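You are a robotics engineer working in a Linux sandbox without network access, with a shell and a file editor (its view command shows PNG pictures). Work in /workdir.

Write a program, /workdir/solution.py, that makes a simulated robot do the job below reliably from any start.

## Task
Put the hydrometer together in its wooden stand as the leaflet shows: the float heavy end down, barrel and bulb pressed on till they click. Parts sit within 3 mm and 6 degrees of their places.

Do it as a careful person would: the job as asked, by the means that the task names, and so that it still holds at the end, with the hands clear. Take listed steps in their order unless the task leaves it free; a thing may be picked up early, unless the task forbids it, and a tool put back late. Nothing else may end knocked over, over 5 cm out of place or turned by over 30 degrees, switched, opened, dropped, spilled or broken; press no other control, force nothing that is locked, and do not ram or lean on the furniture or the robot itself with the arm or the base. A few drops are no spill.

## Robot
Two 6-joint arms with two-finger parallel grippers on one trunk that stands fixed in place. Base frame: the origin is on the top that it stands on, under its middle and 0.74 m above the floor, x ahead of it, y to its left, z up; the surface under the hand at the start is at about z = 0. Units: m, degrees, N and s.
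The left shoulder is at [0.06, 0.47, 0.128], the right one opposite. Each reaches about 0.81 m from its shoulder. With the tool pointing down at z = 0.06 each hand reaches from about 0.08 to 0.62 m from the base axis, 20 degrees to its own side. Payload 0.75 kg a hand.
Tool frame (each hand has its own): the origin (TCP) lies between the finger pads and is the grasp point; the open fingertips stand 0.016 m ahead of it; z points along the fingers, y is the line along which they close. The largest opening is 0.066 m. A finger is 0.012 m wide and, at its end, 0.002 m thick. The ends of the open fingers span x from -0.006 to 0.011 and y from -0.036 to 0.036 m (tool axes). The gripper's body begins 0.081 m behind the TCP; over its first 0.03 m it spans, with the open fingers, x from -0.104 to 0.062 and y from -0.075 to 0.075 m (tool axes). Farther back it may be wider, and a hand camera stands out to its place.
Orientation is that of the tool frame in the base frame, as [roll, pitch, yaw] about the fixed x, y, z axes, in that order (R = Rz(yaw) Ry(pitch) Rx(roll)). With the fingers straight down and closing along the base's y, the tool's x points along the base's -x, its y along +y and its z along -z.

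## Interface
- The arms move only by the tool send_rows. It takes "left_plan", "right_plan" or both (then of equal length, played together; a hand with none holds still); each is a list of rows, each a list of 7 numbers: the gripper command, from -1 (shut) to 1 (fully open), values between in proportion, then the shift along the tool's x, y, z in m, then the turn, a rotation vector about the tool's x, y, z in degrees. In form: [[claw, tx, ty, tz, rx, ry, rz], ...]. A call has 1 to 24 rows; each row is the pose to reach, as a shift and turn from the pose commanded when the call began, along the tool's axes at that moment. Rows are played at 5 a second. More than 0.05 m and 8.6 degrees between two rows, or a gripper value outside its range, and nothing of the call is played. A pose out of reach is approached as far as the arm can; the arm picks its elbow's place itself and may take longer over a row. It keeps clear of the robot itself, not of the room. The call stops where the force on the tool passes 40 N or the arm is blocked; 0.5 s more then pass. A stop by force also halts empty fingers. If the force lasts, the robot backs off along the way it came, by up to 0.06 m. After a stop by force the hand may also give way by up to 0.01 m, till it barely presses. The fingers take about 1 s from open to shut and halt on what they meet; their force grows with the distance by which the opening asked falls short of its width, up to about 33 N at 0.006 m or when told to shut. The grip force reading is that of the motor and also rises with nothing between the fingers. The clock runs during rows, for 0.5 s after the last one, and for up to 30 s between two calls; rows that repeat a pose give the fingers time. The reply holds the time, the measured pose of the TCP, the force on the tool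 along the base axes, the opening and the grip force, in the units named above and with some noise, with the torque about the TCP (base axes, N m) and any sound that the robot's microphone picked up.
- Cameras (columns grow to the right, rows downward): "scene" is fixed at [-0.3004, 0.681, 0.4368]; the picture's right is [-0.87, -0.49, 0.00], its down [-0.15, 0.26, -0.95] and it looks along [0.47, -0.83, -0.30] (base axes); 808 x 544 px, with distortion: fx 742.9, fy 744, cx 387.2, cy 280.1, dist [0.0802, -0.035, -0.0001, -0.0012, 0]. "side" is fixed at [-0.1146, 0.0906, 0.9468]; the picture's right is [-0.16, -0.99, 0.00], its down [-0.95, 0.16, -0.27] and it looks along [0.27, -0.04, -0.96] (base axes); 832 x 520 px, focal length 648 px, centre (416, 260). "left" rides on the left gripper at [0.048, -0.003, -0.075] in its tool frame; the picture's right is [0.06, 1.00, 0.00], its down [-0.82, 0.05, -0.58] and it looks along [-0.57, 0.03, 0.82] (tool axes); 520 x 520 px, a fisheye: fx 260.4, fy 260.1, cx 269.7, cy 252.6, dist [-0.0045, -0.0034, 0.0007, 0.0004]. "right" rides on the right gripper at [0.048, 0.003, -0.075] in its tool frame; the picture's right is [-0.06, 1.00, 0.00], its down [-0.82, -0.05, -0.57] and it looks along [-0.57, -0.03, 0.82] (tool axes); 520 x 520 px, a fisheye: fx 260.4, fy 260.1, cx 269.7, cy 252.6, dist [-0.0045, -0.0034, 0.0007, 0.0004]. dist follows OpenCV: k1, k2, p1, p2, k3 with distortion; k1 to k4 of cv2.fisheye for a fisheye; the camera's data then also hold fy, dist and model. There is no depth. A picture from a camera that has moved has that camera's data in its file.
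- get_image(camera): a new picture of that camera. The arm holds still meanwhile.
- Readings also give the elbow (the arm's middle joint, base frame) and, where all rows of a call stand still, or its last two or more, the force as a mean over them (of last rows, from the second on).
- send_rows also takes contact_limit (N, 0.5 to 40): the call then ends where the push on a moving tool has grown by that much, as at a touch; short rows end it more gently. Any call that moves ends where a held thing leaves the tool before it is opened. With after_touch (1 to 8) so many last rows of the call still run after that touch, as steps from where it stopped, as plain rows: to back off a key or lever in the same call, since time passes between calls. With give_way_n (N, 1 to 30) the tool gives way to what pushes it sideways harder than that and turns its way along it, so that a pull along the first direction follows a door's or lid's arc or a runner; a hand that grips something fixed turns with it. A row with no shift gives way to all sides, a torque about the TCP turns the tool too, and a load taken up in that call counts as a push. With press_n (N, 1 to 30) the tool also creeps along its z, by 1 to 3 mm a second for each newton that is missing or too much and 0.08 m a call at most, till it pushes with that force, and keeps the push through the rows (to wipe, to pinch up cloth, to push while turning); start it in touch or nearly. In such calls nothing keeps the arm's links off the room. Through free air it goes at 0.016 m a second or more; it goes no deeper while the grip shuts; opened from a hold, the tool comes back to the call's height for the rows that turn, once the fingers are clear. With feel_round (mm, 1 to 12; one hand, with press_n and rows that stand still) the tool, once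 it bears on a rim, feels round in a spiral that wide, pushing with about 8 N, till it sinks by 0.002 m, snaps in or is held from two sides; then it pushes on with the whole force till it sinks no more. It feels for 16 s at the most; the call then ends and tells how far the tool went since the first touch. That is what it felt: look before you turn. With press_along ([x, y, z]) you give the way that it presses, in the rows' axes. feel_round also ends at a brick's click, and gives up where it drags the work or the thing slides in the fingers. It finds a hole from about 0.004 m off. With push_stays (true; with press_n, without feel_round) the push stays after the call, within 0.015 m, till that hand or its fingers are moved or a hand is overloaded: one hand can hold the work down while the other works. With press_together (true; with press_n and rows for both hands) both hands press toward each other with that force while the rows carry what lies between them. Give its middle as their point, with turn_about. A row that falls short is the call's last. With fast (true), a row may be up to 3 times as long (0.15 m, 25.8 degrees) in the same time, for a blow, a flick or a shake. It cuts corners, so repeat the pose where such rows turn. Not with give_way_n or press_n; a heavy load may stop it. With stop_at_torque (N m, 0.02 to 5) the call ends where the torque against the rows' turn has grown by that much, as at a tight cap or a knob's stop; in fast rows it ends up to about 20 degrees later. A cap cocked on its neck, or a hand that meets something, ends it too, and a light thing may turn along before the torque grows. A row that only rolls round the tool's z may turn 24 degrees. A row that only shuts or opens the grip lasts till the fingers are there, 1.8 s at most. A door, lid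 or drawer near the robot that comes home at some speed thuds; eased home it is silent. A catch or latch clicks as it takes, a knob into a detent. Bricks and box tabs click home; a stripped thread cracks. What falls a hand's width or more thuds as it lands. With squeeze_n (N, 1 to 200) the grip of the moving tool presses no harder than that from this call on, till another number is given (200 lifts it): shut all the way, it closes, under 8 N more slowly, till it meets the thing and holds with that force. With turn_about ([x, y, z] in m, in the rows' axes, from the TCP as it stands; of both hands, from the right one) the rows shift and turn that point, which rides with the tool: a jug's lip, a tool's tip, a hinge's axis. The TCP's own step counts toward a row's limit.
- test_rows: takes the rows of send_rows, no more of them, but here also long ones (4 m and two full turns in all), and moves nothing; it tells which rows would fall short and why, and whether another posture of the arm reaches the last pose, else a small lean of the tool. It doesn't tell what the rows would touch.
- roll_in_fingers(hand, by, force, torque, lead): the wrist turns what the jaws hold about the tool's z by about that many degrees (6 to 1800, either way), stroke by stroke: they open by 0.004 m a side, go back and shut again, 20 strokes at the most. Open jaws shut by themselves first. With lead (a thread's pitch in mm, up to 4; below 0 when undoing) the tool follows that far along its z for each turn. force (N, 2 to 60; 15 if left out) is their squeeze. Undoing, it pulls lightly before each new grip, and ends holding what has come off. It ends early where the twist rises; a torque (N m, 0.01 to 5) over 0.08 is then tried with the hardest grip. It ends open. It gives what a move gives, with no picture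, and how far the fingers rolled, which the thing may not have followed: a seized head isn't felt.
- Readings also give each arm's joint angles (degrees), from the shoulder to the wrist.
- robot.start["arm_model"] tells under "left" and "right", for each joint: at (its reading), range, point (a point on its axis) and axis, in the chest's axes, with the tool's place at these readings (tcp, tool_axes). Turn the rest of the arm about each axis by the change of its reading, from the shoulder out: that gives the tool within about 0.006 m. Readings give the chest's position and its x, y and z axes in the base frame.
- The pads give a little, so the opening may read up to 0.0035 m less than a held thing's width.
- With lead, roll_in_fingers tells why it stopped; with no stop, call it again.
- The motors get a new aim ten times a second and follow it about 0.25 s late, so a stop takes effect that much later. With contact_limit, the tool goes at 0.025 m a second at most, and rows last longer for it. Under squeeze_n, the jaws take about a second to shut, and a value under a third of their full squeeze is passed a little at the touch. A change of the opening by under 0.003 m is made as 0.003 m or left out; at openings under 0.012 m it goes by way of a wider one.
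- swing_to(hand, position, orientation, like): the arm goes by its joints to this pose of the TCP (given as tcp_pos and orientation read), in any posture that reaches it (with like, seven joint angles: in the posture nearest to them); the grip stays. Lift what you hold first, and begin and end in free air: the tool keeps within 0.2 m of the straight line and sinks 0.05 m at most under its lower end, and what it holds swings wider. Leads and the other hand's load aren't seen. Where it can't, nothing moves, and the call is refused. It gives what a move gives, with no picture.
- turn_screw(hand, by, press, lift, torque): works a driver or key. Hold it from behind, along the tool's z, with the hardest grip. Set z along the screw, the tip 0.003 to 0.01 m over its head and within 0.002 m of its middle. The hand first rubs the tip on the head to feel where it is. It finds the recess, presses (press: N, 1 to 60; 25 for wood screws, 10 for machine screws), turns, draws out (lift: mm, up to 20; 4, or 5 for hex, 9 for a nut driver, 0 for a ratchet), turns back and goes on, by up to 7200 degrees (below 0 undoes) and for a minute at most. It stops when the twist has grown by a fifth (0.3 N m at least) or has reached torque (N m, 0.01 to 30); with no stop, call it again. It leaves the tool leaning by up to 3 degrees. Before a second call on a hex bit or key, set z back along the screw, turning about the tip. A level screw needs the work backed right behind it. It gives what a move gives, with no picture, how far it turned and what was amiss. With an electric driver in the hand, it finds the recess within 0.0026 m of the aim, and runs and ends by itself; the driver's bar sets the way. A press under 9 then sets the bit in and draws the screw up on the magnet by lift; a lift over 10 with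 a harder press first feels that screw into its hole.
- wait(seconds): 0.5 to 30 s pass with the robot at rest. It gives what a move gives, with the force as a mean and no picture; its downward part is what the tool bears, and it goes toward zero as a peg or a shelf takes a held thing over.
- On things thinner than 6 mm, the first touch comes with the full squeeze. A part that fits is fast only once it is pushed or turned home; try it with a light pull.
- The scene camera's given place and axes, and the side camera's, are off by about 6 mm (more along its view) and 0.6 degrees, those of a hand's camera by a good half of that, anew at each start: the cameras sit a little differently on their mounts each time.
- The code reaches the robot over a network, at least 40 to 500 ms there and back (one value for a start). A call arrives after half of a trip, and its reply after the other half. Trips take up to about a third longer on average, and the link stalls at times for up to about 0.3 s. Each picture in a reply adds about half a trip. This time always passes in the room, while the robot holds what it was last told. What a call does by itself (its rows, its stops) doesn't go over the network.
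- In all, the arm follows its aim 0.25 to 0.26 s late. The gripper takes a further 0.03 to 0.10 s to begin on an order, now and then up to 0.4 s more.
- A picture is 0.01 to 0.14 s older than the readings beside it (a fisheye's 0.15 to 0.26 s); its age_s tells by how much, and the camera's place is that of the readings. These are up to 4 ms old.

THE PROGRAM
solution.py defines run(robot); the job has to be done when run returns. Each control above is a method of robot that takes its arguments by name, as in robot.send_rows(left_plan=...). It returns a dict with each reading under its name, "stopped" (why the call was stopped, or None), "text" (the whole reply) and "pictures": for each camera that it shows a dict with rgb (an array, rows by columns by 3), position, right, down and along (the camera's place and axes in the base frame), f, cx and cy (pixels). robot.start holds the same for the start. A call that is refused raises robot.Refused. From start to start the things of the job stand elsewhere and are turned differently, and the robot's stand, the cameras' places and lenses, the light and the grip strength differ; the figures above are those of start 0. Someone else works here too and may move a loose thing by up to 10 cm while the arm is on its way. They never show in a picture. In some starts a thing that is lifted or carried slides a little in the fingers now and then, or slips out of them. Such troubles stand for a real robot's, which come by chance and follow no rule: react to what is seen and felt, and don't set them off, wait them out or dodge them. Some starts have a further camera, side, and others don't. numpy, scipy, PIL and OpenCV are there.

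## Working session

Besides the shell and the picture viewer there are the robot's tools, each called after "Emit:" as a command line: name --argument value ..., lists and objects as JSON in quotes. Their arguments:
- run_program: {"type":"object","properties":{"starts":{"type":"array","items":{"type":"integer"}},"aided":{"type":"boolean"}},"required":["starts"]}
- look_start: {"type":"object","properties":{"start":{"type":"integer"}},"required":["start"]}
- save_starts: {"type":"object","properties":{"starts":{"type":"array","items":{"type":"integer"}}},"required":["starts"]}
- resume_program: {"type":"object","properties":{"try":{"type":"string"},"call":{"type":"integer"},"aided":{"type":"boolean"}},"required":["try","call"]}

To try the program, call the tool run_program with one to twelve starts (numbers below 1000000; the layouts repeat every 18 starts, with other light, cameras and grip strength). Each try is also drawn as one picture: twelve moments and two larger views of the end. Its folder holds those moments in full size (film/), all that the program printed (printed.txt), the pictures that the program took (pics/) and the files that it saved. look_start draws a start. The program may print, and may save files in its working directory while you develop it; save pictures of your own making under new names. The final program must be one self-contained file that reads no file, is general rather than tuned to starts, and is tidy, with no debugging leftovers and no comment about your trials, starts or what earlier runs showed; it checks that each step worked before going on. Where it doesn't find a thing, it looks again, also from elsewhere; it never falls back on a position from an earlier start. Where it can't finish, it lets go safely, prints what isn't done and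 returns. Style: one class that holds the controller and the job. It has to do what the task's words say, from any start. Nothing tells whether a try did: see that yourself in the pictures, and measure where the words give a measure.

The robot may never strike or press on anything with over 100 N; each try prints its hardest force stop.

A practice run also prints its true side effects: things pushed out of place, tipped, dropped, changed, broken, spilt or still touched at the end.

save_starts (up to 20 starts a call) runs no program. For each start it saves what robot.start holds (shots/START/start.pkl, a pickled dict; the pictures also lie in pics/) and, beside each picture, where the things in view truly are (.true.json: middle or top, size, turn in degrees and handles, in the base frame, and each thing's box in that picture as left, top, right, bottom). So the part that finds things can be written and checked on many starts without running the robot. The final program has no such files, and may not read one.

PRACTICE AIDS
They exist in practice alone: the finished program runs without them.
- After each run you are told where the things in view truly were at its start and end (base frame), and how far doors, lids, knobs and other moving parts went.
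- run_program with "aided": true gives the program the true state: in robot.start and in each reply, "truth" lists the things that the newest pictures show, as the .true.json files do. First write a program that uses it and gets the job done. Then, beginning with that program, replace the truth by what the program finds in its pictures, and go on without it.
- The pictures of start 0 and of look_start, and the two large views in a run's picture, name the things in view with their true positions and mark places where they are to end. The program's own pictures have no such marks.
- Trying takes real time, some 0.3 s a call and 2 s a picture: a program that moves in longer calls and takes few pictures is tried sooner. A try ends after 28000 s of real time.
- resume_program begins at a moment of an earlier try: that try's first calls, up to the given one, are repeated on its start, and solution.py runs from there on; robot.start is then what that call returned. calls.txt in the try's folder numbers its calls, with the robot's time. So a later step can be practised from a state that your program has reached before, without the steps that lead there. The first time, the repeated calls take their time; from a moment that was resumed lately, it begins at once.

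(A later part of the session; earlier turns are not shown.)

```bash
cd /workdir; sed -n 250,480p src/e_job.py; cat src/f_run.py; cat dev/t3.py dev/t4.py dev/t8.py dev/t9.py dev/build.py dev/ed.py
```

```text
        arm, foot = self.arms[hand], self.foot(name, axis)
        behind, free = 0, np.inf
        while foot[Z] > end:
            drop = min(stride, max(foot[Z] - end, 2 * MM))
            self.nudge(hand, axis[:3, :3] @ np.r_[-foot[:2], -drop])
            before, foot = foot, self.foot(name, axis)
            behind = max(0, behind + drop - before[Z] + foot[Z])
            if before[Z] - foot[Z] > .7 * drop:
                behind, free = behind / 2, arm.force[Z]
            if behind > 13 * MM or behind > 3.5 * MM and arm.force[Z] > free + 3.5:
                return False
        return True

    def back_off(self, hand, name, axis, height):
        """Lifts the held part off what it touched. It ends by coming down a little, which takes up the joints' play."""
        self.shaken()
        for rise in (height + 8 * MM, height):
            self.glide(hand, self.aligned(name, axis @ shift(0, 0, rise)), .005)

    def shaken(self):
        """A touch may have tilted what already stands in the stand."""
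        for name, thing in self.things.items():
            if thing.carrier in MODELS:
                self.loosen(name, WOBBLE * (.3 if name == 'nozzle' else 1))

    def drop_in(self, hand, name, offset):
        """Brings the held part's foot straight down into its host."""
        task = STEPS[name]
        self.glide(hand, self.aligned(name, self.mouth(hand, name) @ shift(0, 0, 14 * MM)))
        for end in (5 * MM, max(task.release - task.entry, -5 * MM)):
            self.check_hold(hand, name)
            if not self.lower(hand, name, self.mouth(hand, name) @ shift(*offset, 0), end):
                return False
        return True

    def hook_on(self, hand, name, offset):
        """Brings a snug mouth over a neck: tilted, its low edge catches behind the neck, and then it is set upright."""
        for x, z, tilt in HOOK:
            foot = shift(x * MM + offset[X], offset[Y], z * MM) @ turn(Y, tilt * HOOK_TILT)
            self.glide(hand, self.aligned(name, self.mouth(hand, name) @ foot))
            if z > 5:
                self.check_hold(hand, name)
        return self.entered(name)

    def enter(self, hand, name):
        """Carries the held part to its host and into it. After each touch on the rim it lifts, looks and aims anew."""
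        task, grip = STEPS[name], inverse(self.things[name].pose)
        spin = self.place_options(hand, name, grip[None], self.arms[hand].wide)[0][0]
        self.travel(hand, self.angles_for(hand, self.seated(name, task.entry + 25 * MM) @ spin @ grip))
        self.check_hold(hand, name)
        for offset in PECKS:
            if (self.hook_on if name == 'bulb' else self.drop_in)(hand, name, offset) or 'snap' in self.heard:
                return
            self.back_off(hand, name, self.mouth(hand, name), 16 * MM)
        raise Trouble('the %s does not go in' % name)

    def slide_down(self, hand, name):
        """Lowers a part that fits loosely as far as the fingers can follow it."""
        task = STEPS[name]
        for _ in range(4):
            self.lower(hand, name, self.seated(name, 0), task.release, 5 * MM)
            height = self.foot(name, self.seated(name, 0))[Z]
            if height < task.release + 5 * MM:
                return
            self.back_off(hand, name, self.seated(name, 0), height + 6 * MM)
            self.check_hold(hand, name)

    def plumb(self, hand, name):
        """Lowers a part until it hangs right over the place that it will sink to, with the fingers off the rim."""
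        task = STEPS[name]
        fingertips = apply(inverse(self.things[name].pose), finger_balls(0)[:, :3])[:, Z].min()
        release = task.entry - fingertips + 6 * MM
        self.lower(hand, name, self.seated(name, 0), release + 13 * MM, 5 * MM)
        for patience in np.linspace(.6, 1.4, 6):
            self.check_hold(hand, name)
            axis = shift(*self.seated(name, task.seat)[:3, 3] - (0, 0, task.seat))
            self.lower(hand, name, axis, release)
            if length(self.foot(name, axis)[:2]) < patience * MM:
                return
            self.back_off(hand, name, axis, release + 9 * MM)
        self.lower(hand, name, axis, release)

    def push(self, hand, name):
        """Pushes harder and harder until the joint clicks, each joint aimed so that the push stays straight."""
        arm, seat = self.arms[hand], self.seated(name, STEPS[name].seat)
        goal = self.angles_for(hand, self.aligned(name, shift(*self.pose('stand')[:2, 3], seat[Z, 3])))
        eased = goal + arm.sag
        for force in range(-3, 31, 3):
            aim = eased - jacobian(hand, goal)[Z] * force / STIFFNESS
            pushed = self.play(hand, np.linspace(arm.aim, aim, 4)[[1, 2, 3, 3]])
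            if 'snap' in self.heard or not pushed or self.foot(name, seat)[Z] < -4 * MM or arm.force[Z] > 33:
                break
        self.play(hand, np.linspace(arm.aim, arm.angles + arm.sag, 3)[[1, 2, 2]])

    def press(self, hand, name):
        for _ in range(3):
            self.push(hand, name)
            if 'snap' in self.heard:
                return
            self.shaken()
            self.loosen(name, SLIDE)
            self.check_hold(hand, name)
        if self.entered(name):
            self.let_go(hand)
        raise Trouble('the %s did not click' % name)

    def insert(self, hand, name):
        self.heard = ''
        if not self.entered(name):
            grip = inverse(self.things[name].pose)
            if self.place_options(hand, name, grip[None], self.arms[hand].wide)[1][0] == np.inf:
                return self.set_down(hand, name)
            self.enter(hand, name)
        {'nozzle': self.slide_down, 'collar': self.slide_down, 'float': self.plumb}.get(name, self.press)(hand, name)
        self.let_go(hand)
        self.shaken()
        self.confirm(hand, name)

    def confirm(self, hand, name):
        """Checks, from elsewhere too if need be, that a part sits in its place. If not, it counts as loose again."""
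        task, left = STEPS[name], self.things[name].pose
        seat = self.seated(name, task.seat)
        spin = np.arctan2(*(inverse(seat) @ left)[[Y, X], X])
        self.assume(name, shift(0, 0, task.seat) @ turn(Z, spin), spread(1, 1, 1, 1.5, 1.5, 20), task.host)
        for azimuth in (None, 150 * DEG, 210 * DEG, 180 * DEG):
            if azimuth:
                hand = self.view_spot(SIDE, apply(seat, SIGNS[name].mark)[0], .13, 50 * DEG, azimuth) or hand
            if self.look(hand).seen[name] and abs(self.foot(name, self.seated(name, task.seat))[Z]) < 3 * MM:
                self.done.append(name)
                return
        self.assume(name, left, spread(2, 2, 15, 3, 3, 10))
        raise Trouble('the %s is not seen in its place' % name)

    def leaning(self):
        """How far the bulb's middle is from the stand's axis, as seen from two sides."""
        self.shaken()
        for azimuth in (135 * DEG, 225 * DEG):
            hand = self.view_spot(SIDE, self.pose('stand')[:3, 3] + (0, 0, .14), .16, 30 * DEG, azimuth)
            if not hand or False in map(self.look(hand).seen.get, SNAPPING):
                raise Trouble('the hydrometer does not look whole')
        return (apply(self.pose('bulb'), SIGNS['bulb'].mark)[0] - self.pose('stand')[:3, 3]) * (1, 1, 0)

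    def straighten(self):
        """The snapped joints keep any slight tilt. A light pinch across the lean sets the bulb over the stand."""
        spot = STEPS['bulb'].grips[0]
        for _ in range(6):
            miss = self.leaning()
            if length(miss) < UPRIGHT:
                return True
            middle = (self.pose('bulb') @ shift(0, 0, spot.height))[:3, 3] - miss * min(1, 4 * MM / length(miss))
            azimuths, leans = (values.ravel() * DEG for values in np.meshgrid((90, 270), np.arange(0, 50, 10)))
            grips = pointing(np.arctan2(miss[Y], miss[X]) + azimuths, leans) @ inverse(spot.pad)
            ways = np.array([shift(*middle) @ grips @ shift(0, 0, -back) for back in (0, .06)])
            costs = {hand: self.way_costs(hand, ways, OPENING, self.obstacles(hand, ('bulb',))) + np.abs(leans - 20 * DEG)
                     for hand in SIDE}
            hand = min(SIDE, key=lambda one: costs[one].min())
            if costs[hand].min() == np.inf:
                break
            offset = shift(*-self.pose('bulb')[:3, 3]) @ ways[0, costs[hand].argmin()]
            self.engage(hand)
            self.travel(hand, self.angles_for(hand, ways[1, costs[hand].argmin()]))
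            self.approach(hand, 'bulb', lambda: shift(*self.pose('bulb')[:3, 3]) @ offset)
            self.set_opening(hand, 0, squeeze_n=4)
            self.arms[hand].wide = OPENING
            self.let_go(hand)
        raise Trouble('the hydrometer leans in its stand')

    # ------------------------------------------------------------ the job

    def recover(self):
        """After trouble: frees the hands from wherever they are. A part that is still held is kept."""
        for hand, arm in self.arms.items():
            name = self.held(hand)
            if name:
                self.set_opening(hand, 0)
                if arm.opening < .6 * arm.shut:
                    self.forget(name)
                    self.let_go(hand)
                elif not self.entered(name):
                    self.glide(hand, shift(0, 0, 20 * MM) @ self.pose(hand), .005)
            elif self.pose(hand)[Z, 3] < .27:
                self.let_go(hand)
        self.shaken()

    def persist(self, action, tries):
        """Repeats an action until it gets through without trouble and says that it is done."""
        troubled = False
        for self.setbacks in range(tries):
            try:
                if troubled:
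                    troubled = False
                    self.recover()
                if action():
                    return True
            except (Trouble, self.robot.Refused) as trouble:
                print('Trouble:', trouble)
                troubled = True
        return False

    def mount(self, name):
        holder = self.things[name].carrier if name in self.things else None
        self.insert(holder if holder in SIDE else self.pick(name), name)
        return name in self.done

    def retire(self, hand):
        """Leaves what a hand still holds on the table or on its host, and takes the hand out of the way."""
        name = self.held(hand)
        if name and self.entered(name):
            self.let_go(hand)
        elif name:
            self.set_down(hand, name)
        self.travel(hand, self.parking(hand))
        return True

    def work(self):
        stages = [('the parts are not all found', self.survey, 2)]
        stages += [('the %s is not in its place' % name, partial(self.mount, name), 10) for name in PARTS]
        stages += [('the hydrometer is not seen to stand upright', self.straighten, 3)]
        undone = [words for words, _, _ in stages]
        for words, action, tries in stages:
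            if not self.persist(action, tries):
                break
            undone.remove(words)
        for hand in SIDE:
            if not self.persist(partial(self.retire, hand), 3):
                undone.append('the %s hand is not put away' % hand)
        print('Not done: ' + '; '.join(undone) if undone else 'The hydrometer is assembled.')


def run(robot):
    Assembler(robot).work()


import pickle, time, traceback, functools
np.set_printoptions(precision=1, suppress=True, linewidth=200)
TRUE = {'nozzle': 'rubber nozzle', 'collar': 'yellow collar', 'float': 'striped float', 'barrel': 'clear barrel', 'bulb': 'red rubber bulb',
        'leaflet': 'leaflet', 'short rack': 'drying rack', 'long rack': 'long drying rack'}
MID = dict(nozzle=.0295, barrel=.0675, collar=.007, float=.0475, bulb=.036)
LOG = open('log.txt', 'w', buffering=1)


def log(*a, **k):
    print(*a, file=LOG, **k)


class Recorder:
    def __init__(self, robot):
        self.robot, self.start, self.Refused, self.calls = robot, robot.start, robot.Refused, 0
        self.truth = {t['name']: t for t in robot.start.get('truth') or []}
        self.time, self.fresh = 0, {}

    def __getattr__(self, name):
        def call(**k):
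            r = getattr(self.robot, name)(**k)
            self.calls += 1
            self.time = r.get('time', self.time)
            if name == 'get_image': self.fresh = {t['name']: t for t in r.get('truth') or []}
            self.truth.update({t['name']: t for t in r.get('truth') or []})
            odd = [(a, b) for a, b in r.items() if 'allow a turn' not in a and not a.startswith(('left_', 'right_', 'chest', 'text', 'truth', 'pictures', 'stopped', 'time', 'taken', 'stops so'))]
            if r.get('stopped') or odd:
                log('  !! call', self.calls, 't', self.time, r.get('stopped'), odd)
            return r
        return call


class Debug(Assembler):
    count, depth, views, fits = 0, 0, [], {}

    def trace(self, view, name, fit):
        self.fits[name] = '%.2f/%.0f' % (fit.support, fit.strain)

    def look(self, hand, wanted=()):
        self.fits = {}
        before = pickle.dumps((self.things, self.arms, self.doubt, self.done))
        v = super().look(hand, wanted); R = self.robot; self.count += 1
        im = cv2.resize((255 * (v.picture['rgb'][:, :, ::-1] / 255.) ** .7).astype(np.uint8), None, fx=2, fy=2, interpolation=cv2.INTER_CUBIC)
        for n in self.things:
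            if n == 'leaflet': continue
            e = self.visible_edges(v, n, self.expected(hand, n).pose, self.others(v, n))
            for u in e.pixels[e.shown]: cv2.circle(im, tuple(int(a * 16) for a in (u + .5) * 2 - .5), 14, (255, 0, 255) if v.seen[n] else (0, 0, 255), -1, shift=4)
        cv2.imwrite('look%02d.jpg' % self.count, im, [cv2.IMWRITE_JPEG_QUALITY, 85])
        pickle.dump(dict(before=before, hand=hand, wanted=wanted, picture=v.picture, truth=R.fresh), open('look%02d.pkl' % self.count, 'wb'))
        s = ' '.join((n[0] + 'r' if 'rack' in n else n[:3]) + {True: '+', False: '-'}[s] + (self.fits.get(n, '') if n in PARTS else '') for n, s in v.seen.items() if s is not None and (n in self.things or n in wanted))
        n = self.held(hand); extra = ''
        if n and TRUE[n] in R.fresh:
            t = R.fresh[TRUE[n]]; T = self.pose(n); host = STEPS[n].host
            err = apply(T, np.array([[0, 0, MID[n]]]))[0] - t['centre']
            if host in MID and TRUE[host] in R.fresh and host in self.things:
                err = err - (apply(self.pose(host), np.array([[0, 0, MID[host]]]))[0] - R.fresh[TRUE[host]]['centre'])
                extra = ' htilt %.1f/%.1f' % (np.degrees(np.arccos(min(1, self.pose(host)[2, 2]))), R.fresh[TRUE[host]]['tilt'])
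            extra = ' err %s tilt %.1f/%.1f' % (err / MM, np.degrees(np.arccos(T[2, 2])), t['tilt']) + extra
        log('  ' * self.depth + 'L%d c%d %s %s%s' % (self.count, R.calls, hand[0], s, extra))
        return v

    def nudge(self, hand, move):
        super().nudge(hand, move)
        n = self.held(hand)
        if n and (self.in_enter or self.in_plumb):
            seat = self.seated(n, STEPS[n].entry if self.in_enter else STEPS[n].seat)
            if self.in_plumb: seat = shift(*seat[:3, 3])
            out = (inverse(seat) @ self.camera(hand))[:2, 3]
            foot = self.foot(n, seat @ turn(Z, np.arctan2(out[1], out[0]))) / MM
            if foot[2] < 3 or self.in_plumb and foot[2] < 55: log('  ' * self.depth + '. foot', n, foot, 'F %.1f' % self.arms[hand].force[2])

    def leaning(self):
        m = super().leaning(); t = self.robot.truth
        log('  ' * self.depth + 'lean', m / MM, *([np.array(t[TRUE[n]]['centre']) / MM for n in ('nozzle', 'bulb')] if t else []))
        return m

    def play(self, hand, aims, **options):
        ok = super().play(hand, aims, **options)
        n = self.held(hand)
        if self.in_push or self.in_hook_on: log('  ' * self.depth + '. tool', self.pose(hand)[:3, 3] / MM, 'foot', self.foot(n, self.seated(n, STEPS[n].seat)) / MM if n else '', 'F', self.arms[hand].force, 'w %.1f' % (self.arms[hand].opening / MM))
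        return ok

    def choose_grip(self, name, pose, *a, **k):
        c = super().choose_grip(name, pose, *a, **k)
        if c.cost < np.inf:
            T = pose @ c.grip
            log('  ' * self.depth + 'grip', name, a, c.hand, 'c%.1f lean %.0f az %.0f open %.0f at' % (c.cost, np.degrees(np.arccos(-c.grip[2, 2])), np.degrees(np.arctan2(T[1, 2], T[0, 2])), c.opening / MM), pose[:3, 3] / MM)
        else: log('  ' * self.depth + 'grip', name, a, 'NONE', pose[:3, 3] / MM)
        return c

    in_enter = in_hook_on = in_push = in_plumb = False


def traced(name):
    plain = getattr(Debug, name)

    def method(self, *a, **k):
        log('  ' * self.depth + '> %s %s c%d t%.0f' % (name, ' '.join(x for x in a if isinstance(x, str)), self.robot.calls, self.robot.time))
        self.depth += 1; setattr(self, 'in_' + name, True)
        try:
            return plain(self, *a, **k)
        except Trouble as t:
            if not getattr(t, 'told', 0): log('  ' * self.depth + 'TROUBLE', t, 'c%d' % self.robot.calls); t.told = 1
            raise
        finally:
            self.depth -= 1; setattr(self, 'in_' + name, False)
    setattr(Debug, name, method)


for _name in 'survey find pick set_down insert enter push hook_on slide_down confirm recover straighten plumb retire'.split():
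    if hasattr(Debug, _name): traced(_name)


def run(robot):
    R = Recorder(robot); A = Debug(R); t = time.process_time()
    try:
        A.work()
    except Exception:
        traceback.print_exc(); traceback.print_exc(file=LOG)
    log('END calls', R.calls, 'time', R.time, 'looks', A.count, 'cpu %.0f' % (time.process_time() - t), A.done)


def restore(robot, folder, n):
    d = pickle.load(open('/workdir/runs/%s/look%02d.pkl' % (folder, n), 'rb'))
    start = robot.start
    R = Recorder(robot); R.start = pickle.load(open('/workdir/shots/0/start.pkl', 'rb'))
    A = Debug(R); A.things, A.arms, A.doubt, A.done = pickle.loads(d['before'])
    return A, d['hand']


def run(robot):
    A, hand = restore(robot, '030_start151', 43); name = 'float'; task = STEPS[name]; R = A.robot
    def tell(w):
        A.look(hand); t = R.fresh
        log(w, 'tool', A.pose(hand)[:3, 3] / MM, 'F', A.arms[hand].force, 'w', A.arms[hand].opening, [(np.array(t[k]['centre']) / MM, t[k]['tilt']) for k in ('striped float', 'clear barrel') if k in t], 'est', A.pose('float')[:3, 3] / MM, A.pose('barrel')[:3, 3] / MM, A.pose('barrel')[:2, 2] / DEG)
    A.check_hold(hand, name)
    axis = shift(*A.seated(name, task.seat)[:3, 3] - (0, 0, task.seat))
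    A.lower(hand, name, axis, task.release + MM)
    tell('lowered')
    A.assume(name, shift(0, 0, task.seat), spread(1, 1, 1, 1.5, 1.5, 20), task.host)
    A.set_opening(hand, .026)
    tell('opened')
    A.glide(hand, A.pose(hand) @ shift(0, 0, -.06))
    tell('back')
    print(open('log.txt').read())


class Dropper(Debug):
    """Drops one part on its way (which part and where depend on the start's first reading)."""
    dropped = False

    def enter(self, hand, name):
        if name == self.victim and not self.dropped:
            self.dropped = True; arm = self.arms[hand]; grip = inverse(self.things[name].pose)
            spin = self.place_options(hand, name, grip[None], arm.wide)[0][0]
            goal = self.angles_for(hand, self.seated(name, STEPS[name].entry + 25 * MM) @ spin @ grip)
            path, a = [], arm.angles
            for via in self.route(hand, goal):
                path += list(self.spaced(hand, a, via)); a = via
            self.follow(hand, np.array(path[:max(1, int(len(path) * self.share))]))
            log('DROP', name, 'at', self.pose(name)[:3, 3] / MM)
            arm.claw = 1.; self.play(hand, np.array([arm.aim] * 4)); arm.claw = -1.
            raise Trouble('dropped for a test')
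        return super().enter(hand, name)


def run(robot):
    R = Recorder(robot); A = Dropper(R); t = time.process_time()
    import os; s = int(os.getcwd().split('start')[-1])
    A.victim, A.share = PARTS[s % 5], (.15, .45, .7)[s // 5 % 3]
    print('victim', A.victim, A.share)
    try:
        A.work()
    except Exception:
        traceback.print_exc(); traceback.print_exc(file=LOG)
    log('END calls', R.calls, 'time', R.time, 'looks', A.count, 'cpu %.0f' % (time.process_time() - t), A.done)
"""build.py [tail.py ...]: concatenates src parts (+ dev tails) into solution.py and dev/core.py"""
import sys,glob
core=''.join(open(f).read() for f in sorted(glob.glob('/workdir/src/?_*.py')))
open('/workdir/dev/core.py','w').write(core)
open('/workdir/solution.py','w').write(core+''.join(open('/workdir/dev/'+f).read() for f in sys.argv[1:]))
A_,B,C,D,E='/workdir/src/a_geometry.py','/workdir/src/b_shapes.py','/workdir/src/c_vision.py','/workdir/src/d_class.py','/workdir/src/e_job.py'
def sub(f,a,b):
    s=open(f).read(); assert s.count(a)==1,(f,s.count(a),a); open(f,'w').write(s.replace(a,b))
def between(f,a,b,new):
    s=open(f).read(); assert s.count(a)==1,(f,s.count(a),a); i=s.index(a); j=s.index(b,i+1) if b else len(s); open(f,'w').write(s[:i]+new+s[j:])
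```

```bash
cd /workdir/runs; ls | tail -20; grep -n -A60 "> pick bulb" 032_start170/log.txt | head -120
```

```text
030_start157
030_start158
030_start159
030_start160
030_start161
030_start162
030_start163
031_start151
032_start165
032_start166
032_start167
032_start168
032_start169
032_start170
032_start171
032_start172
032_start173
032_start174
033_start172
034_start172
114:> pick bulb c240 t379
115-  grip bulb () left c6.2 lean 60 az -171 open 66 at [  1.8 214.3  15.5]
116-  L47 c244 l lr+ bul+0.92/1
117-  L48 c246 l lr+ bul+0.84/1
118-  L49 c249 l lr+ bul+0.78/0
119-  L50 c253 l bul+0.83/1 err [-0.1  0.9  0.4] tilt 77.2/78.0 htilt 0.1/0.0
120-> insert left bulb c253 t402
121-  > enter left bulb c253 t402
122-    L51 c256 l sr+ bar+0.94/0 flo+0.51/0 bul+0.78/0 err [-0.8  0.2  1.1] tilt 1.1/1.0 htilt 0.2/0.0
123-    > hook_on left bulb c256 t412
124-      . tool [ 97.6 -27.6 257.9] foot [ 1.7 -5.6 26.2] F [ 3.  -9.5  0.2] w 48.1
125-      L52 c258 l sr+ bar+0.88/0 flo+0.68/0 bul+0.78/0 err [-0.9  0.2  0.5] tilt 19.6/20.0 htilt 0.3/0.0
126-      . tool [ 98.5 -22.4 258.1] foot [-2.1 -3.6 26.6] F [  4.7 -15.5   5.3] w 48.1
127-      L53 c260 l sr+ bar+0.88/0 flo+0.69/0 bul+0.78/0 err [-0.9  1.1  0.8] tilt 20.2/20.0 htilt 0.3/0.0
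128-      . tool [100.1 -24.4 247.2] foot [-0.1 -2.8 15.5] F [ 2.9 -8.8  4.3] w 48.1
129-      . tool [105.2 -22.4 253.3] foot [-0.9  2.8 21.8] F [-6.  12.8 -5.8] w 48.1
130-      . tool [107.4 -24.3 251. ] foot [ 0.8  0.2 18.8] F [-0.4  0.4  7.9] w 48.1
131-      . tool [113.1 -23.5 249.6] foot [-0.   0.4 17.2] F [-0.3  0.9 10.1] w 48.1
132-      . tool [116.9 -23.6 247.4] foot [-0.2 -0.7 15.3] F [ 0.6 -3.7 16.7] w 47.8
133-      . tool [123.  -24.  238.4] foot [0.4 0.9 6.9] F [ 2.1 -4.1 15. ] w 48.1
134-  > push left bulb c266 t426
135-    . tool [124.1 -23.4 236. ] foot [-0.6  2.5  4.5] F [-1.6  7.4  9.3] w 48.1
136-    . tool [125.7 -24.8 233. ] foot [0.9 4.6 1.3] F [ 2.7 -1.2 11.6] w 48.1
137-    . tool [126.6 -25.1 230.2] foot [ 0.7  5.6 -1.5] F [-2.2  9.1 11.1] w 48.1
138-    . tool [130.3 -23.8 215.6] foot [ -1.6  10.6 -16.1] F [1.2 1.4 3.9] w 48.1
139-    . tool [132.4 -22.9 210.3] foot [ -2.9  13.9 -21.5] F [1.  1.9 5.4] w 48.1
140-  L54 c272 l sr+ bar-0.14/0 flo-0.24/0 bul-0.42/1 err [-16.1   0.8  -4.1] tilt 4.3/67.0 htilt 0.3/17.0
141-  TROUBLE the bulb is not seen in the fingers c272
142-> recover  c272 t433
143-> insert left bulb c274 t437
144-  > enter left bulb c274 t437
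145-    L55 c277 l sr+ bar+0.93/10 flo-0.00/0 bul-0.12/1 err [ 6.8  0.2 -4.8] tilt 0.5/71.0 htilt 8.1/9.0
146-    TROUBLE the bulb is not seen in the fingers c277
147-> recover  c277 t440
148-  TROUBLE the left arm cannot reach that far c278
149-> recover  c278 t442
150-  TROUBLE the left arm cannot reach that far c279
151-> recover  c279 t443
152-  TROUBLE the left arm cannot reach that far c280
153-> recover  c280 t444
154-  TROUBLE the left arm cannot reach that far c281
155-> recover  c281 t446
156-  TROUBLE the left arm cannot reach that far c282
157-> recover  c282 t447
158-  TROUBLE the left arm cannot reach that far c283
159-> recover  c283 t448
160-  TROUBLE the left arm cannot reach that far c284
161-> recover  c284 t449
162-  TROUBLE the left arm cannot reach that far c285
163-> retire left c285 t450
164-  > set_down left bulb c285 t450
165-    grip bulb () left c3.8 lean 80 az -120 open 66 at [299.6 303.9  15.5]
166-    grip bulb () right c3.5 lean 95 az 60 open 66 at [290.4  56.1  15.5]
167-    grip bulb () left c3.8 lean 80 az -60 open 66 at [290.4 333.9  15.5]
168-    grip bulb () left c3.8 lean 80 az -0 open 66 at [240.9 300.   15.5]
169-    grip bulb () right c3.3 lean 70 az -100 open 66 at [273.2 -38.5  15.5]
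170-    L56 c289 l sta+ noz+0.82/1 bul-0.06/0 err [ 0.9 -7.4  6.9] tilt 78.7/9.0 htilt 8.2/9.0
171-    L57 c294 l sta+ bul+0.11/3
172-> retire right c295 t480
173-END calls 296 time 481.2 looks 57 cpu 55 ['nozzle', 'barrel', 'collar', 'float']
```

```bash
cd /workdir/runs; grep -n -A40 "> pick bulb" 032_start167/log.txt | head -70; grep -n -A34 "> pick bulb" 030_start141/log.txt 029_start141/log.txt 2>/dev/null | cut -d- -f3- | head -60
```

```text
110:> pick bulb c231 t433
111-  grip bulb () right c2.3 lean 80 az 25 open 66 at [ 288.8 -135.5   16.1]
112-  L47 c234 r bul+0.91/1
113-  L48 c236 r bul+0.83/1
114-  L49 c241 r bul+0.79/0
115-  L50 c245 r bul+0.83/1 err [0.8 0.5 1.2] tilt 81.1/79.0 htilt 0.3/0.0
116-> insert right bulb c245 t459
117-  > enter right bulb c245 t459
118-    L51 c249 r bul+0.64/21 err [ 0.9 -3.4  0.8] tilt 18.2/8.0 htilt 0.3/0.0
119-    > hook_on right bulb c249 t472
120-      . tool [179.   36.5 256.6] foot [ 5.  -0.6 30.8] F [-1.6 -6.4 -0.4] w 47.6
121-      L52 c251 r sr+ bul+0.63/1 err [ 1.7 -3.4  1.1] tilt 19.3/4.0 htilt 0.3/0.0
122-      . tool [179.2  37.2 250.6] foot [ 5.8 -1.8 24.7] F [0.8 1.4 2.8] w 47.6
123-      L53 c253 r sr+ bul+0.64/0 err [ 1.6 -3.6  1.2] tilt 19.2/3.0 htilt 0.3/0.0
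124-      . tool [177.9  35.2 244. ] foot [ 3.9  0.2 18.2] F [-0.6 -0.2  2.2] w 47.6
125-      . tool [180.5  29.3 244.5] foot [-2.2 -0.2 18.7] F [ 3.   6.9 -1. ] w 47.6
126-      . tool [180.2  26.1 244.6] foot [-1.4  0.3 18.2] F [0.2 2.4 6.9] w 47.6
127-      . tool [180.6  21.2 243.9] foot [-0.9  0.7 17.1] F [ 0.2  3.6 10.6] w 47.6
128-      . tool [182.   19.1 243.1] foot [ 1.  -0.4 16.4] F [ 0.4  3.5 13.9] w 47.6
129-      . tool [182.2  13.5 241.9] foot [ 0.1  0.3 15.8] F [-0.1  2.2 18.3] w 47.6
130-    > hook_on right bulb c261 t491
131-      . tool [178.7  36.5 255.2] foot [ 4.9 -0.4 29.3] F [ 1.  -0.1 -4.9] w 47.6
132-      L54 c263 r sr+ bul+0.62/0 err [ 1.5 -3.5  0.7] tilt 19.9/4.0 htilt 0.3/0.0
133-      . tool [177.5  35.6 251.6] foot [ 4.7  0.4 25.7] F [-0.3 -0.3  1.9] w 47.6
134-      L55 c265 r sr+ bul+0.60/1 err [ 1.9 -5.3  0.6] tilt 20.8/6.0 htilt 0.3/0.0
135-      . tool [178.7  35.7 246.4] foot [ 3.7 -0.7 18.2] F [0.4 1.5 2.8] w 47.6
136-      . tool [178.8  29.8 247.4] foot [-1.7  0.9 19.2] F [2.5 7.2 0.5] w 47.6
137-      . tool [180.4  27.2 246.2] foot [-0.9 -0.5 17.3] F [-0.4  1.1  6.3] w 47.6
138-      . tool [181.7  21.2 245.5] foot [-1.4 -0.3 16.3] F [1.  1.  9.6] w 47.6
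139-      . tool [183.3  17.7 244.7] foot [-0.9 -0.9 15.6] F [ 1.4  2.7 11.8] w 47.6
140-      . tool [182.3  13.5 243.3] foot [ 0.1 -0.1 14.8] F [ 1.2  1.4 16.7] w 47.6
141-    > hook_on right bulb c273 t509
142-      . tool [178.3  38.2 260.5] foot [ 6.4 -0.8 32.3] F [ 0.7 -0.8 -4. ] w 47.6
143-      L56 c275 r bul+0.57/0 err [ 0.8 -4.2  0.4] tilt 17.7/7.0 htilt 0.3/0.0
144-      . tool [176.7  39.1 252.5] foot [ 6.8 -0.1 24. ] F [-2.5 -6.6 -1.1] w 47.6
145-      L57 c277 r sr+ bul+0.57/1 err [ 2.  -3.9  1. ] tilt 24.2/5.0 htilt 0.3/0.0
146-      . tool [178.3  36.5 248.9] foot [ 5.2 -1.4 21.1] F [-0.1  0.5  3.2] w 47.6
147-      . tool [179.8  30.1 247.4] foot [-0.8 -0.2 19.6] F [ 2.   7.2 -0.3] w 47.6
148-      . tool [181.2  26.1 246.1] foot [-1.6 -1.2 17.7] F [0.1 0.7 7.4] w 47.6
149-      . tool [181.3  22.5 245.3] foot [ 0.5 -0.7 16.6] F [ 0.4  1.8 10.1] w 47.6
150-      . tool [182.5  17.  244. ] foot [-0.5 -0.6 15.5] F [ 0.   0.9 13.4] w 47.6
029_start141/log.txt:108:> pick bulb c216 t381
  grip bulb () right c6.3 lean 55 az 172 open 66 at [ -19.2 -190.9   16.2]
  L43 c220 r lr+ bul+0.93/1
  L44 c222 r bul+0.85/1
  L45 c226 r bul+0.74/1
  L46 c230 r bul+0.76/1 err [-4.7  1.8  0.6] tilt 78.4/78.0 htilt 0.6/0.0
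> insert right bulb c230 t408
  > enter right bulb c230 t408
    L47 c234 r sr+ bar+0.95/1 flo-0.34/0 bul-0.47/25 err [ 0.4 -8.3  5.5] tilt 0.3/8.0 htilt 0.5/0.0
    TROUBLE the bulb is not seen in the fingers c234
> recover  c234 t418
> insert right bulb c236 t423
  > enter right bulb c236 t423
    L48 c238 r sr+ bar+0.95/0 flo-0.34/0 bul+0.65/23 err [ 0.9 -0.2  1.2] tilt 8.3/9.0 htilt 0.4/0.0
    > hook_on right bulb c238 t424
      . tool [177.8  27.8 271.9] foot [ 4.3  2.2 33.3] F [-2.6 -6.8 -3.9] w 46.9
      L49 c240 r sta+ bar+0.86/0 col+0.71/0 flo+0.69/0 bul+0.66/3 err [ 0.8 -0.5  1.6] tilt 20.2/20.0 htilt 0.4/0.0
      . tool [179.7  28.6 264.7] foot [ 5.8  2.5 26. ] F [2.1 5.5 2.7] w 46.9
      L50 c242 r sta+ bar+0.91/0 col+0.71/0 flo+0.67/0 bul+0.66/1 err [0.8 0.5 1.2] tilt 19.5/19.0 htilt 0.4/0.0
      . tool [180.5  27.8 255. ] foot [ 4.9  1.4 16.3] F [3.1 8.  3.2] w 46.9
      . tool [181.   20.5 253.9] foot [-2.4 -0.4 15.3] F [3.6 9.8 2.3] w 46.9
      . tool [181.8  15.2 252.2] foot [-2.7 -1.2 13.3] F [3.4 8.5 2.1] w 46.9
      . tool [181.1   9.4 250.9] foot [-2.2 -0.7 12.2] F [2.7 8.6 0.9] w 46.9
      . tool [181.5   5.4 246.6] foot [-1.4 -0.7  8.5] F [3.  7.8 1.4] w 46.9
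      . tool [181.4   1.9 244.4] foot [0.4 0.  7.6] F [3.  8.1 1.4] w 46.9
  > push right bulb c248 t441
    . tool [182.6   2.1 244.2] foot [ 1.  -1.5  7.3] F [ 0.4  0.8 -2.3] w 46.9
    . tool [182.6   1.8 243.7] foot [ 0.5 -1.6  6.8] F [0.7 0.8 0.1] w 46.9
    . tool [182.1   0.3 239.5] foot [-1.8 -1.6  2.5] F [-0.3 -2.9 -0.3] w 46.9
    . tool [180.7   0.6 238.6] foot [-1.5  0.3  1.6] F [-1.3 -2.5  3.8] w 46.9
    . tool [180.8   1.  238.5] foot [-1.2  0.2  1.5] F [-2.4 -3.3  5.7] w 46.9
    . tool [180.7   1.5 238.1] foot [-0.7  0.4  1. ] F [-0.2 -0.7 11.5] w 46.9
  !! call 255 t 452.8 None [('heard', 'snap')]
    . tool [180.5   1.6 237.2] foot [-0.8  0.7  0.2] F [ 1.1 -0.9 14.9] w 46.9
    . tool [180.6   1.6 237.4] foot [-0.8  0.6  0.3] F [-0.3  1.9 -0.7] w 46.9
```

```bash
cd /workdir/dev; cat replay.py sheet.py; python sheet.py 32:167 50 51 52 55 full; ls -la ../v/
```

```text
"""helpers to replay a saved look"""
import sys,glob,pickle,os
from core import *
import vis
np.set_printoptions(precision=1, suppress=True, linewidth=200)
def folder(r): 
    a=r.split(':'); return glob.glob('/workdir/runs/%03d_start%s'%(int(a[0]),a[1] if len(a)>1 else '*'))[0]
def count(r): return len(glob.glob(folder(r)+'/look*.pkl'))
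START=vis.load(0)
def load(r,n,cls=Assembler):
    d=pickle.load(open(folder(r)+'/look%02d.pkl'%n,'rb'))
    A=cls(Record(start=START,get_image=lambda camera:{'pictures':{camera:d['picture']}}))
    A.things,A.arms,A.doubt,A.done=pickle.loads(d['before'])
    for h,a in A.arms.items():
        if not hasattr(a,'mount'): a.mount=camera_frame(dict(right=[.0598 * SIDE[h], .9982, 0], down=[-.8165, .049 * SIDE[h], -.5752], along=[-.5742, .0343 * SIDE[h], .818], position=[.048, -.003 * SIDE[h], -.075]))
        if not hasattr(a,'squeeze'): a.squeeze=33 if A.held(d['hand']) in SNAPPING else 5
    return A,d
def overlay(A,v):
    im = cv2.resize((255 * (v.picture['rgb'][:, :, ::-1] / 255.) ** .7).astype(np.uint8), None, fx=2, fy=2, interpolation=cv2.INTER_CUBIC)
    for n in A.things:
        if n == 'leaflet': continue
        e = A.visible_edges(v, n, A.expected(v.hand, n).pose, A.others(v, n))
        for u in e.pixels[e.shown]: cv2.circle(im, tuple(int(a * 16) for a in (u + .5) * 2 - .5), 14, (255, 0, 255) if getattr(v,'seen',{n:1})[n] else (0, 0, 255), -1, shift=4)
    return im
"""sheet.py RUN n1 n2 ... [crop]: contact sheet of look pictures"""
import sys,cv2,glob,numpy as np; from plot import grid
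d=glob.glob('/workdir/runs/%03d_*'%int(sys.argv[1].split(':')[0])+(sys.argv[1].split(':')[1] if ':' in sys.argv[1] else ''))[0]; ims=[]
full='full' in sys.argv
for n in [a for a in sys.argv[2:] if a.isdigit()]:
    im=cv2.imread('%s/look%02d.jpg'%(d,int(n))); im=cv2.resize(im,(660,660),interpolation=cv2.INTER_AREA) if full else im[150:810,210:870].copy()
    cv2.putText(im,n,(5,25),0,.8,(0,255,255),2); ims.append(im)
cv2.imwrite('/workdir/v/a.png',grid(ims,min(3,len(ims)) if len(ims)!=4 else 2))
total 27772
drwxr-xr-x  2 agent agent    4096 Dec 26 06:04 .
drwxr-xr-x 10 agent agent    4096 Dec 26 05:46 ..
-rw-r--r--  1 agent agent 2094814 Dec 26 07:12 a.png
-rw-r--r--  1 agent agent 3114251 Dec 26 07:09 b.png
-rw-r--r--  1 agent agent   66459 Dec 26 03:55 log0.pkl
-rw-r--r--  1 agent agent   63348 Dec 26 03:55 log1.pkl
-rw-r--r--  1 agent agent    3260 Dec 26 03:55 o0.txt
-rw-r--r--  1 agent agent    3325 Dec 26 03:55 o1.txt
-rw-r--r--  1 agent agent     906 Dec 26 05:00 pecks.pkl
-rw-r--r--  1 agent agent 3095618 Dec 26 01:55 scene0.png
-rw-r--r--  1 agent agent 3372100 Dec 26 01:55 scene1.png
-rw-r--r--  1 agent agent 3061547 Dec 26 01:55 scene2.png
-rw-r--r--  1 agent agent 3400984 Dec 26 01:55 side0.png
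-rw-r--r--  1 agent agent 3526182 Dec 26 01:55 side1.png
-rw-r--r--  1 agent agent 3699853 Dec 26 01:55 side2.png
-rw-r--r--  1 agent agent  162172 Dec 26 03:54 state0.pkl
-rw-r--r--  1 agent agent  162172 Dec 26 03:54 state1.pkl
-rw-r--r--  1 agent agent  162172 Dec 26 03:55 state10.pkl
-rw-r--r--  1 agent agent  162172 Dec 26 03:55 state11.pkl
-rw-r--r--  1 agent agent  162172 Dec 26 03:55 state12.pkl
-rw-r--r--  1 agent agent  162172 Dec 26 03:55 state13.pkl
-rw-r--r--  1 agent agent  162172 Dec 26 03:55 state14.pkl
-rw-r--r--  1 agent agent  162172 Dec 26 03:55 state15.pkl
-rw-r--r--  1 agent agent  162172 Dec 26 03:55 state16.pkl
-rw-r--r--  1 agent agent  162172 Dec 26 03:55 state17.pkl
-rw-r--r--  1 agent agent  150066 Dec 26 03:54 state2.pkl
-rw-r--r--  1 agent agent  150066 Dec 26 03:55 state3.pkl
-rw-r--r--  1 agent agent  162172 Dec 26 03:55 state4.pkl
-rw-r--r--  1 agent agent  162172 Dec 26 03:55 state5.pkl
-rw-r--r--  1 agent agent  162172 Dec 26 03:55 state6.pkl
-rw-r--r--  1 agent agent  150066 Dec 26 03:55 state7.pkl
-rw-r--r--  1 agent agent  150066 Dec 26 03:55 state8.pkl
-rw-r--r--  1 agent agent  162172 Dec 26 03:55 state9.pkl
```

View /workdir/v/a.png

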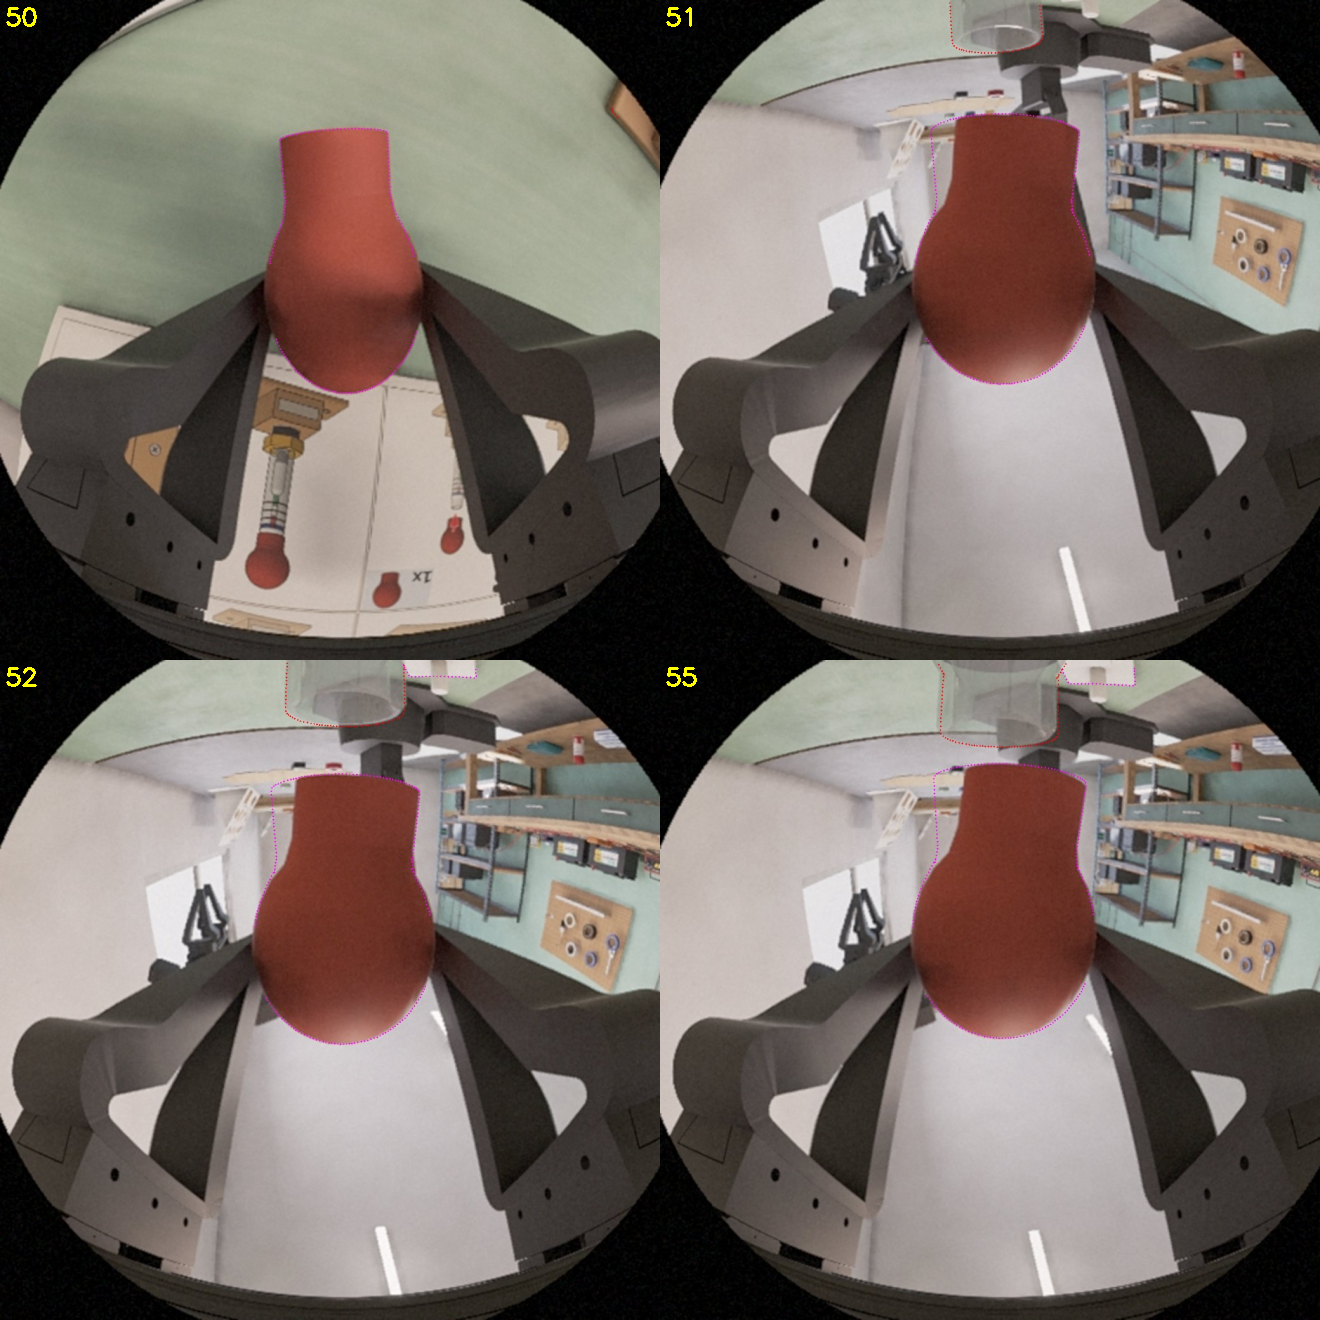

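```bash
cd /workdir/runs; for d in 029_* 030_* 032_*; do g=$(grep "grip bulb" $d/log.txt | head -1 | awk '{print $4,$5,$6,$7}'); h=$(grep -c "> hook_on" $d/log.txt); l=$(grep -A1 "> enter .* bulb" $d/log.txt | sed -n 2p | cut -d' ' -f8-); echo "$d $g hooks $h | $l"; done
```

```text
029_start140 right c2.3 lean 50 hooks 1 | sr+ bar+0.84/0 flo+0.73/1 bul+0.74/1 err [-0.5  0.8  0.4] tilt 1.4/1.0 htilt 1.2/1.0
029_start141 right c6.3 lean 55 hooks 1 | sr+ bar+0.95/1 flo-0.34/0 bul-0.47/25 err [ 0.4 -8.3  5.5] tilt 0.3/8.0 htilt 0.5/0.0
029_start142 right c6.3 lean 95 hooks 1 | bul+0.71/0 err [-0.5  0.7  2.4] tilt 0.6/2.0 htilt 0.1/0.0
029_start143 right c7.3 lean 40 hooks 1 | sr+ bar+0.77/0 col+0.93/0 flo+0.78/0 bul+0.80/1 err [ 0.3 -0.6  1.6] tilt 0.3/2.0 htilt 0.4/0.0
029_start144 right c2.0 lean 55 hooks 1 | sr+ bar+0.86/0 flo+0.74/2 bul+0.78/1 err [0.2 0.5 0.5] tilt 0.3/1.0 htilt 0.4/0.0
029_start145 right c3.4 lean 50 hooks 1 | sr+ bar+0.90/0 flo+0.69/0 bul+0.70/1 err [0.4 0.1 1.3] tilt 0.2/1.0 htilt 0.4/0.0
029_start146 left c3.1 lean 65 hooks 1 | bul+0.78/1 err [ 0.7 -1.1  2.2] tilt 0.5/1.0 htilt 0.3/0.0
029_start147 NONE [ 67.1 136.9 hooks 1 | bul+0.82/5 err [ 1.2 -1.3  1.5] tilt 1.9/3.0 htilt 0.6/1.0
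029_start148 right c6.7 lean 65 hooks 1 | sr+ bul+0.74/1 err [0.  0.7 1. ] tilt 0.5/1.0 htilt 0.3/0.0
029_start149 right c2.3 lean 80 hooks 1 | bul+0.83/0 err [-0.7  0.1  0.3] tilt 0.3/2.0 htilt 0.6/0.0
029_start150 right c6.5 lean 100 hooks 1 | bul+0.86/0 err [0.9 0.4 1.5] tilt 0.5/1.0 htilt 0.1/0.0
029_start154 NONE [ 63.2 -132.8 hooks 1 | bul+0.88/0 err [0.1 0.2 2. ] tilt 1.2/2.0 htilt 1.1/1.0
030_start151 left c2.9 lean 60 hooks 1 | bar+0.93/1 flo-0.29/0 bul+0.85/1 err [-0.4  0.   1. ] tilt 0.6/2.0 htilt 0.4/0.0
030_start152 left c6.7 lean 65 hooks 1 | bul+0.81/0 err [-0.9  0.4  0.9] tilt 0.4/0.0 htilt 0.3/0.0
030_start153 right c1.9 lean 55 hooks 1 | sr+ bar+0.88/0 flo+0.79/2 bul+0.78/1 err [0.3 1.5 0.8] tilt 0.3/1.0 htilt 0.1/0.0
030_start155 right c6.5 lean 100 hooks 1 | bul+0.86/0 err [ 0.8 -0.4  0.4] tilt 0.1/2.0 htilt 0.0/0.0
030_start156 right c2.2 lean 60 hooks 1 | sr+ bul+0.73/1 err [-0.6  0.9  1.2] tilt 0.6/2.0 htilt 0.1/0.0
030_start157 right c2.2 lean 55 hooks 1 | sr+ bar+0.96/0 flo-0.34/0 bul+0.80/0 err [0.8 0.2 1.4] tilt 0.8/2.0 htilt 0.8/1.0
030_start158 right c2.2 lean 45 hooks 1 | sr+ bar+0.94/0 flo+0.66/2 bul+0.66/1 err [0.4 0.2 1.3] tilt 0.5/1.0 htilt 0.5/0.0
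030_start159 right c6.5 lean 55 hooks 1 | sr+ bar+0.96/1 flo-0.28/0 bul+0.69/0 err [0.2 0.9 0.8] tilt 0.9/2.0 htilt 1.2/1.0
030_start160 right c6.3 lean 95 hooks 1 | bul+0.83/0 err [1.2 0.5 0.7] tilt 0.8/2.0 htilt 0.3/0.0
030_start161 right c7.1 lean 40 hooks 2 | sta+ sr+ bar+0.95/0 col+0.83/0 flo+0.82/0 bul+0.74/18 err [ 1.7 -0.4  1.8] tilt 4.2/5.0 htilt 1.0/1.0
030_start162 right c1.9 lean 55 hooks 1 | sr+ bar+0.93/0 flo+0.71/2 bul+0.82/0 err [ 0.8 -0.   1.1] tilt 0.4/1.0 htilt 0.3/0.0
030_start163 right c3.5 lean 50 hooks 1 | sr+ bar+0.83/0 flo+0.72/1 bul+0.70/1 err [ 0.2 -0.4  0.7] tilt 0.6/0.0 htilt 0.5/0.0
032_start165  hooks 0 | 
032_start166 right c6.4 lean 60 hooks 1 | sr+ bar+0.96/0 flo-0.41/0 bul+0.76/1 err [0.1 0.2 1.3] tilt 0.1/1.0 htilt 0.6/0.0
032_start167 right c2.3 lean 80 hooks 4 | bul+0.64/21 err [ 0.9 -3.4  0.8] tilt 18.2/8.0 htilt 0.3/0.0
032_start168  hooks 0 | 
032_start169 left c2.9 lean 60 hooks 2 | sr+ bul-0.46/7 err [1.3 1.9 3. ] tilt 0.5/9.0 htilt 0.0/0.0
032_start170 left c6.2 lean 60 hooks 1 | sr+ bar+0.94/0 flo+0.51/0 bul+0.78/0 err [-0.8  0.2  1.1] tilt 1.1/1.0 htilt 0.2/0.0
032_start171 right c2.0 lean 45 hooks 1 | sr+ bar+0.92/0 flo+0.61/0 bul+0.71/13 err [0.4 0.3 1.2] tilt 3.5/4.0 htilt 0.1/0.0
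032_start172  hooks 0 | 
032_start173  hooks 0 | 
032_start174 right c2.2 lean 60 hooks 1 | sr+ bar+0.93/0 flo+0.74/0 bul+0.71/2 err [-1.2 -0.1  0.7] tilt 0.6/1.0 htilt 0.6/0.0
```

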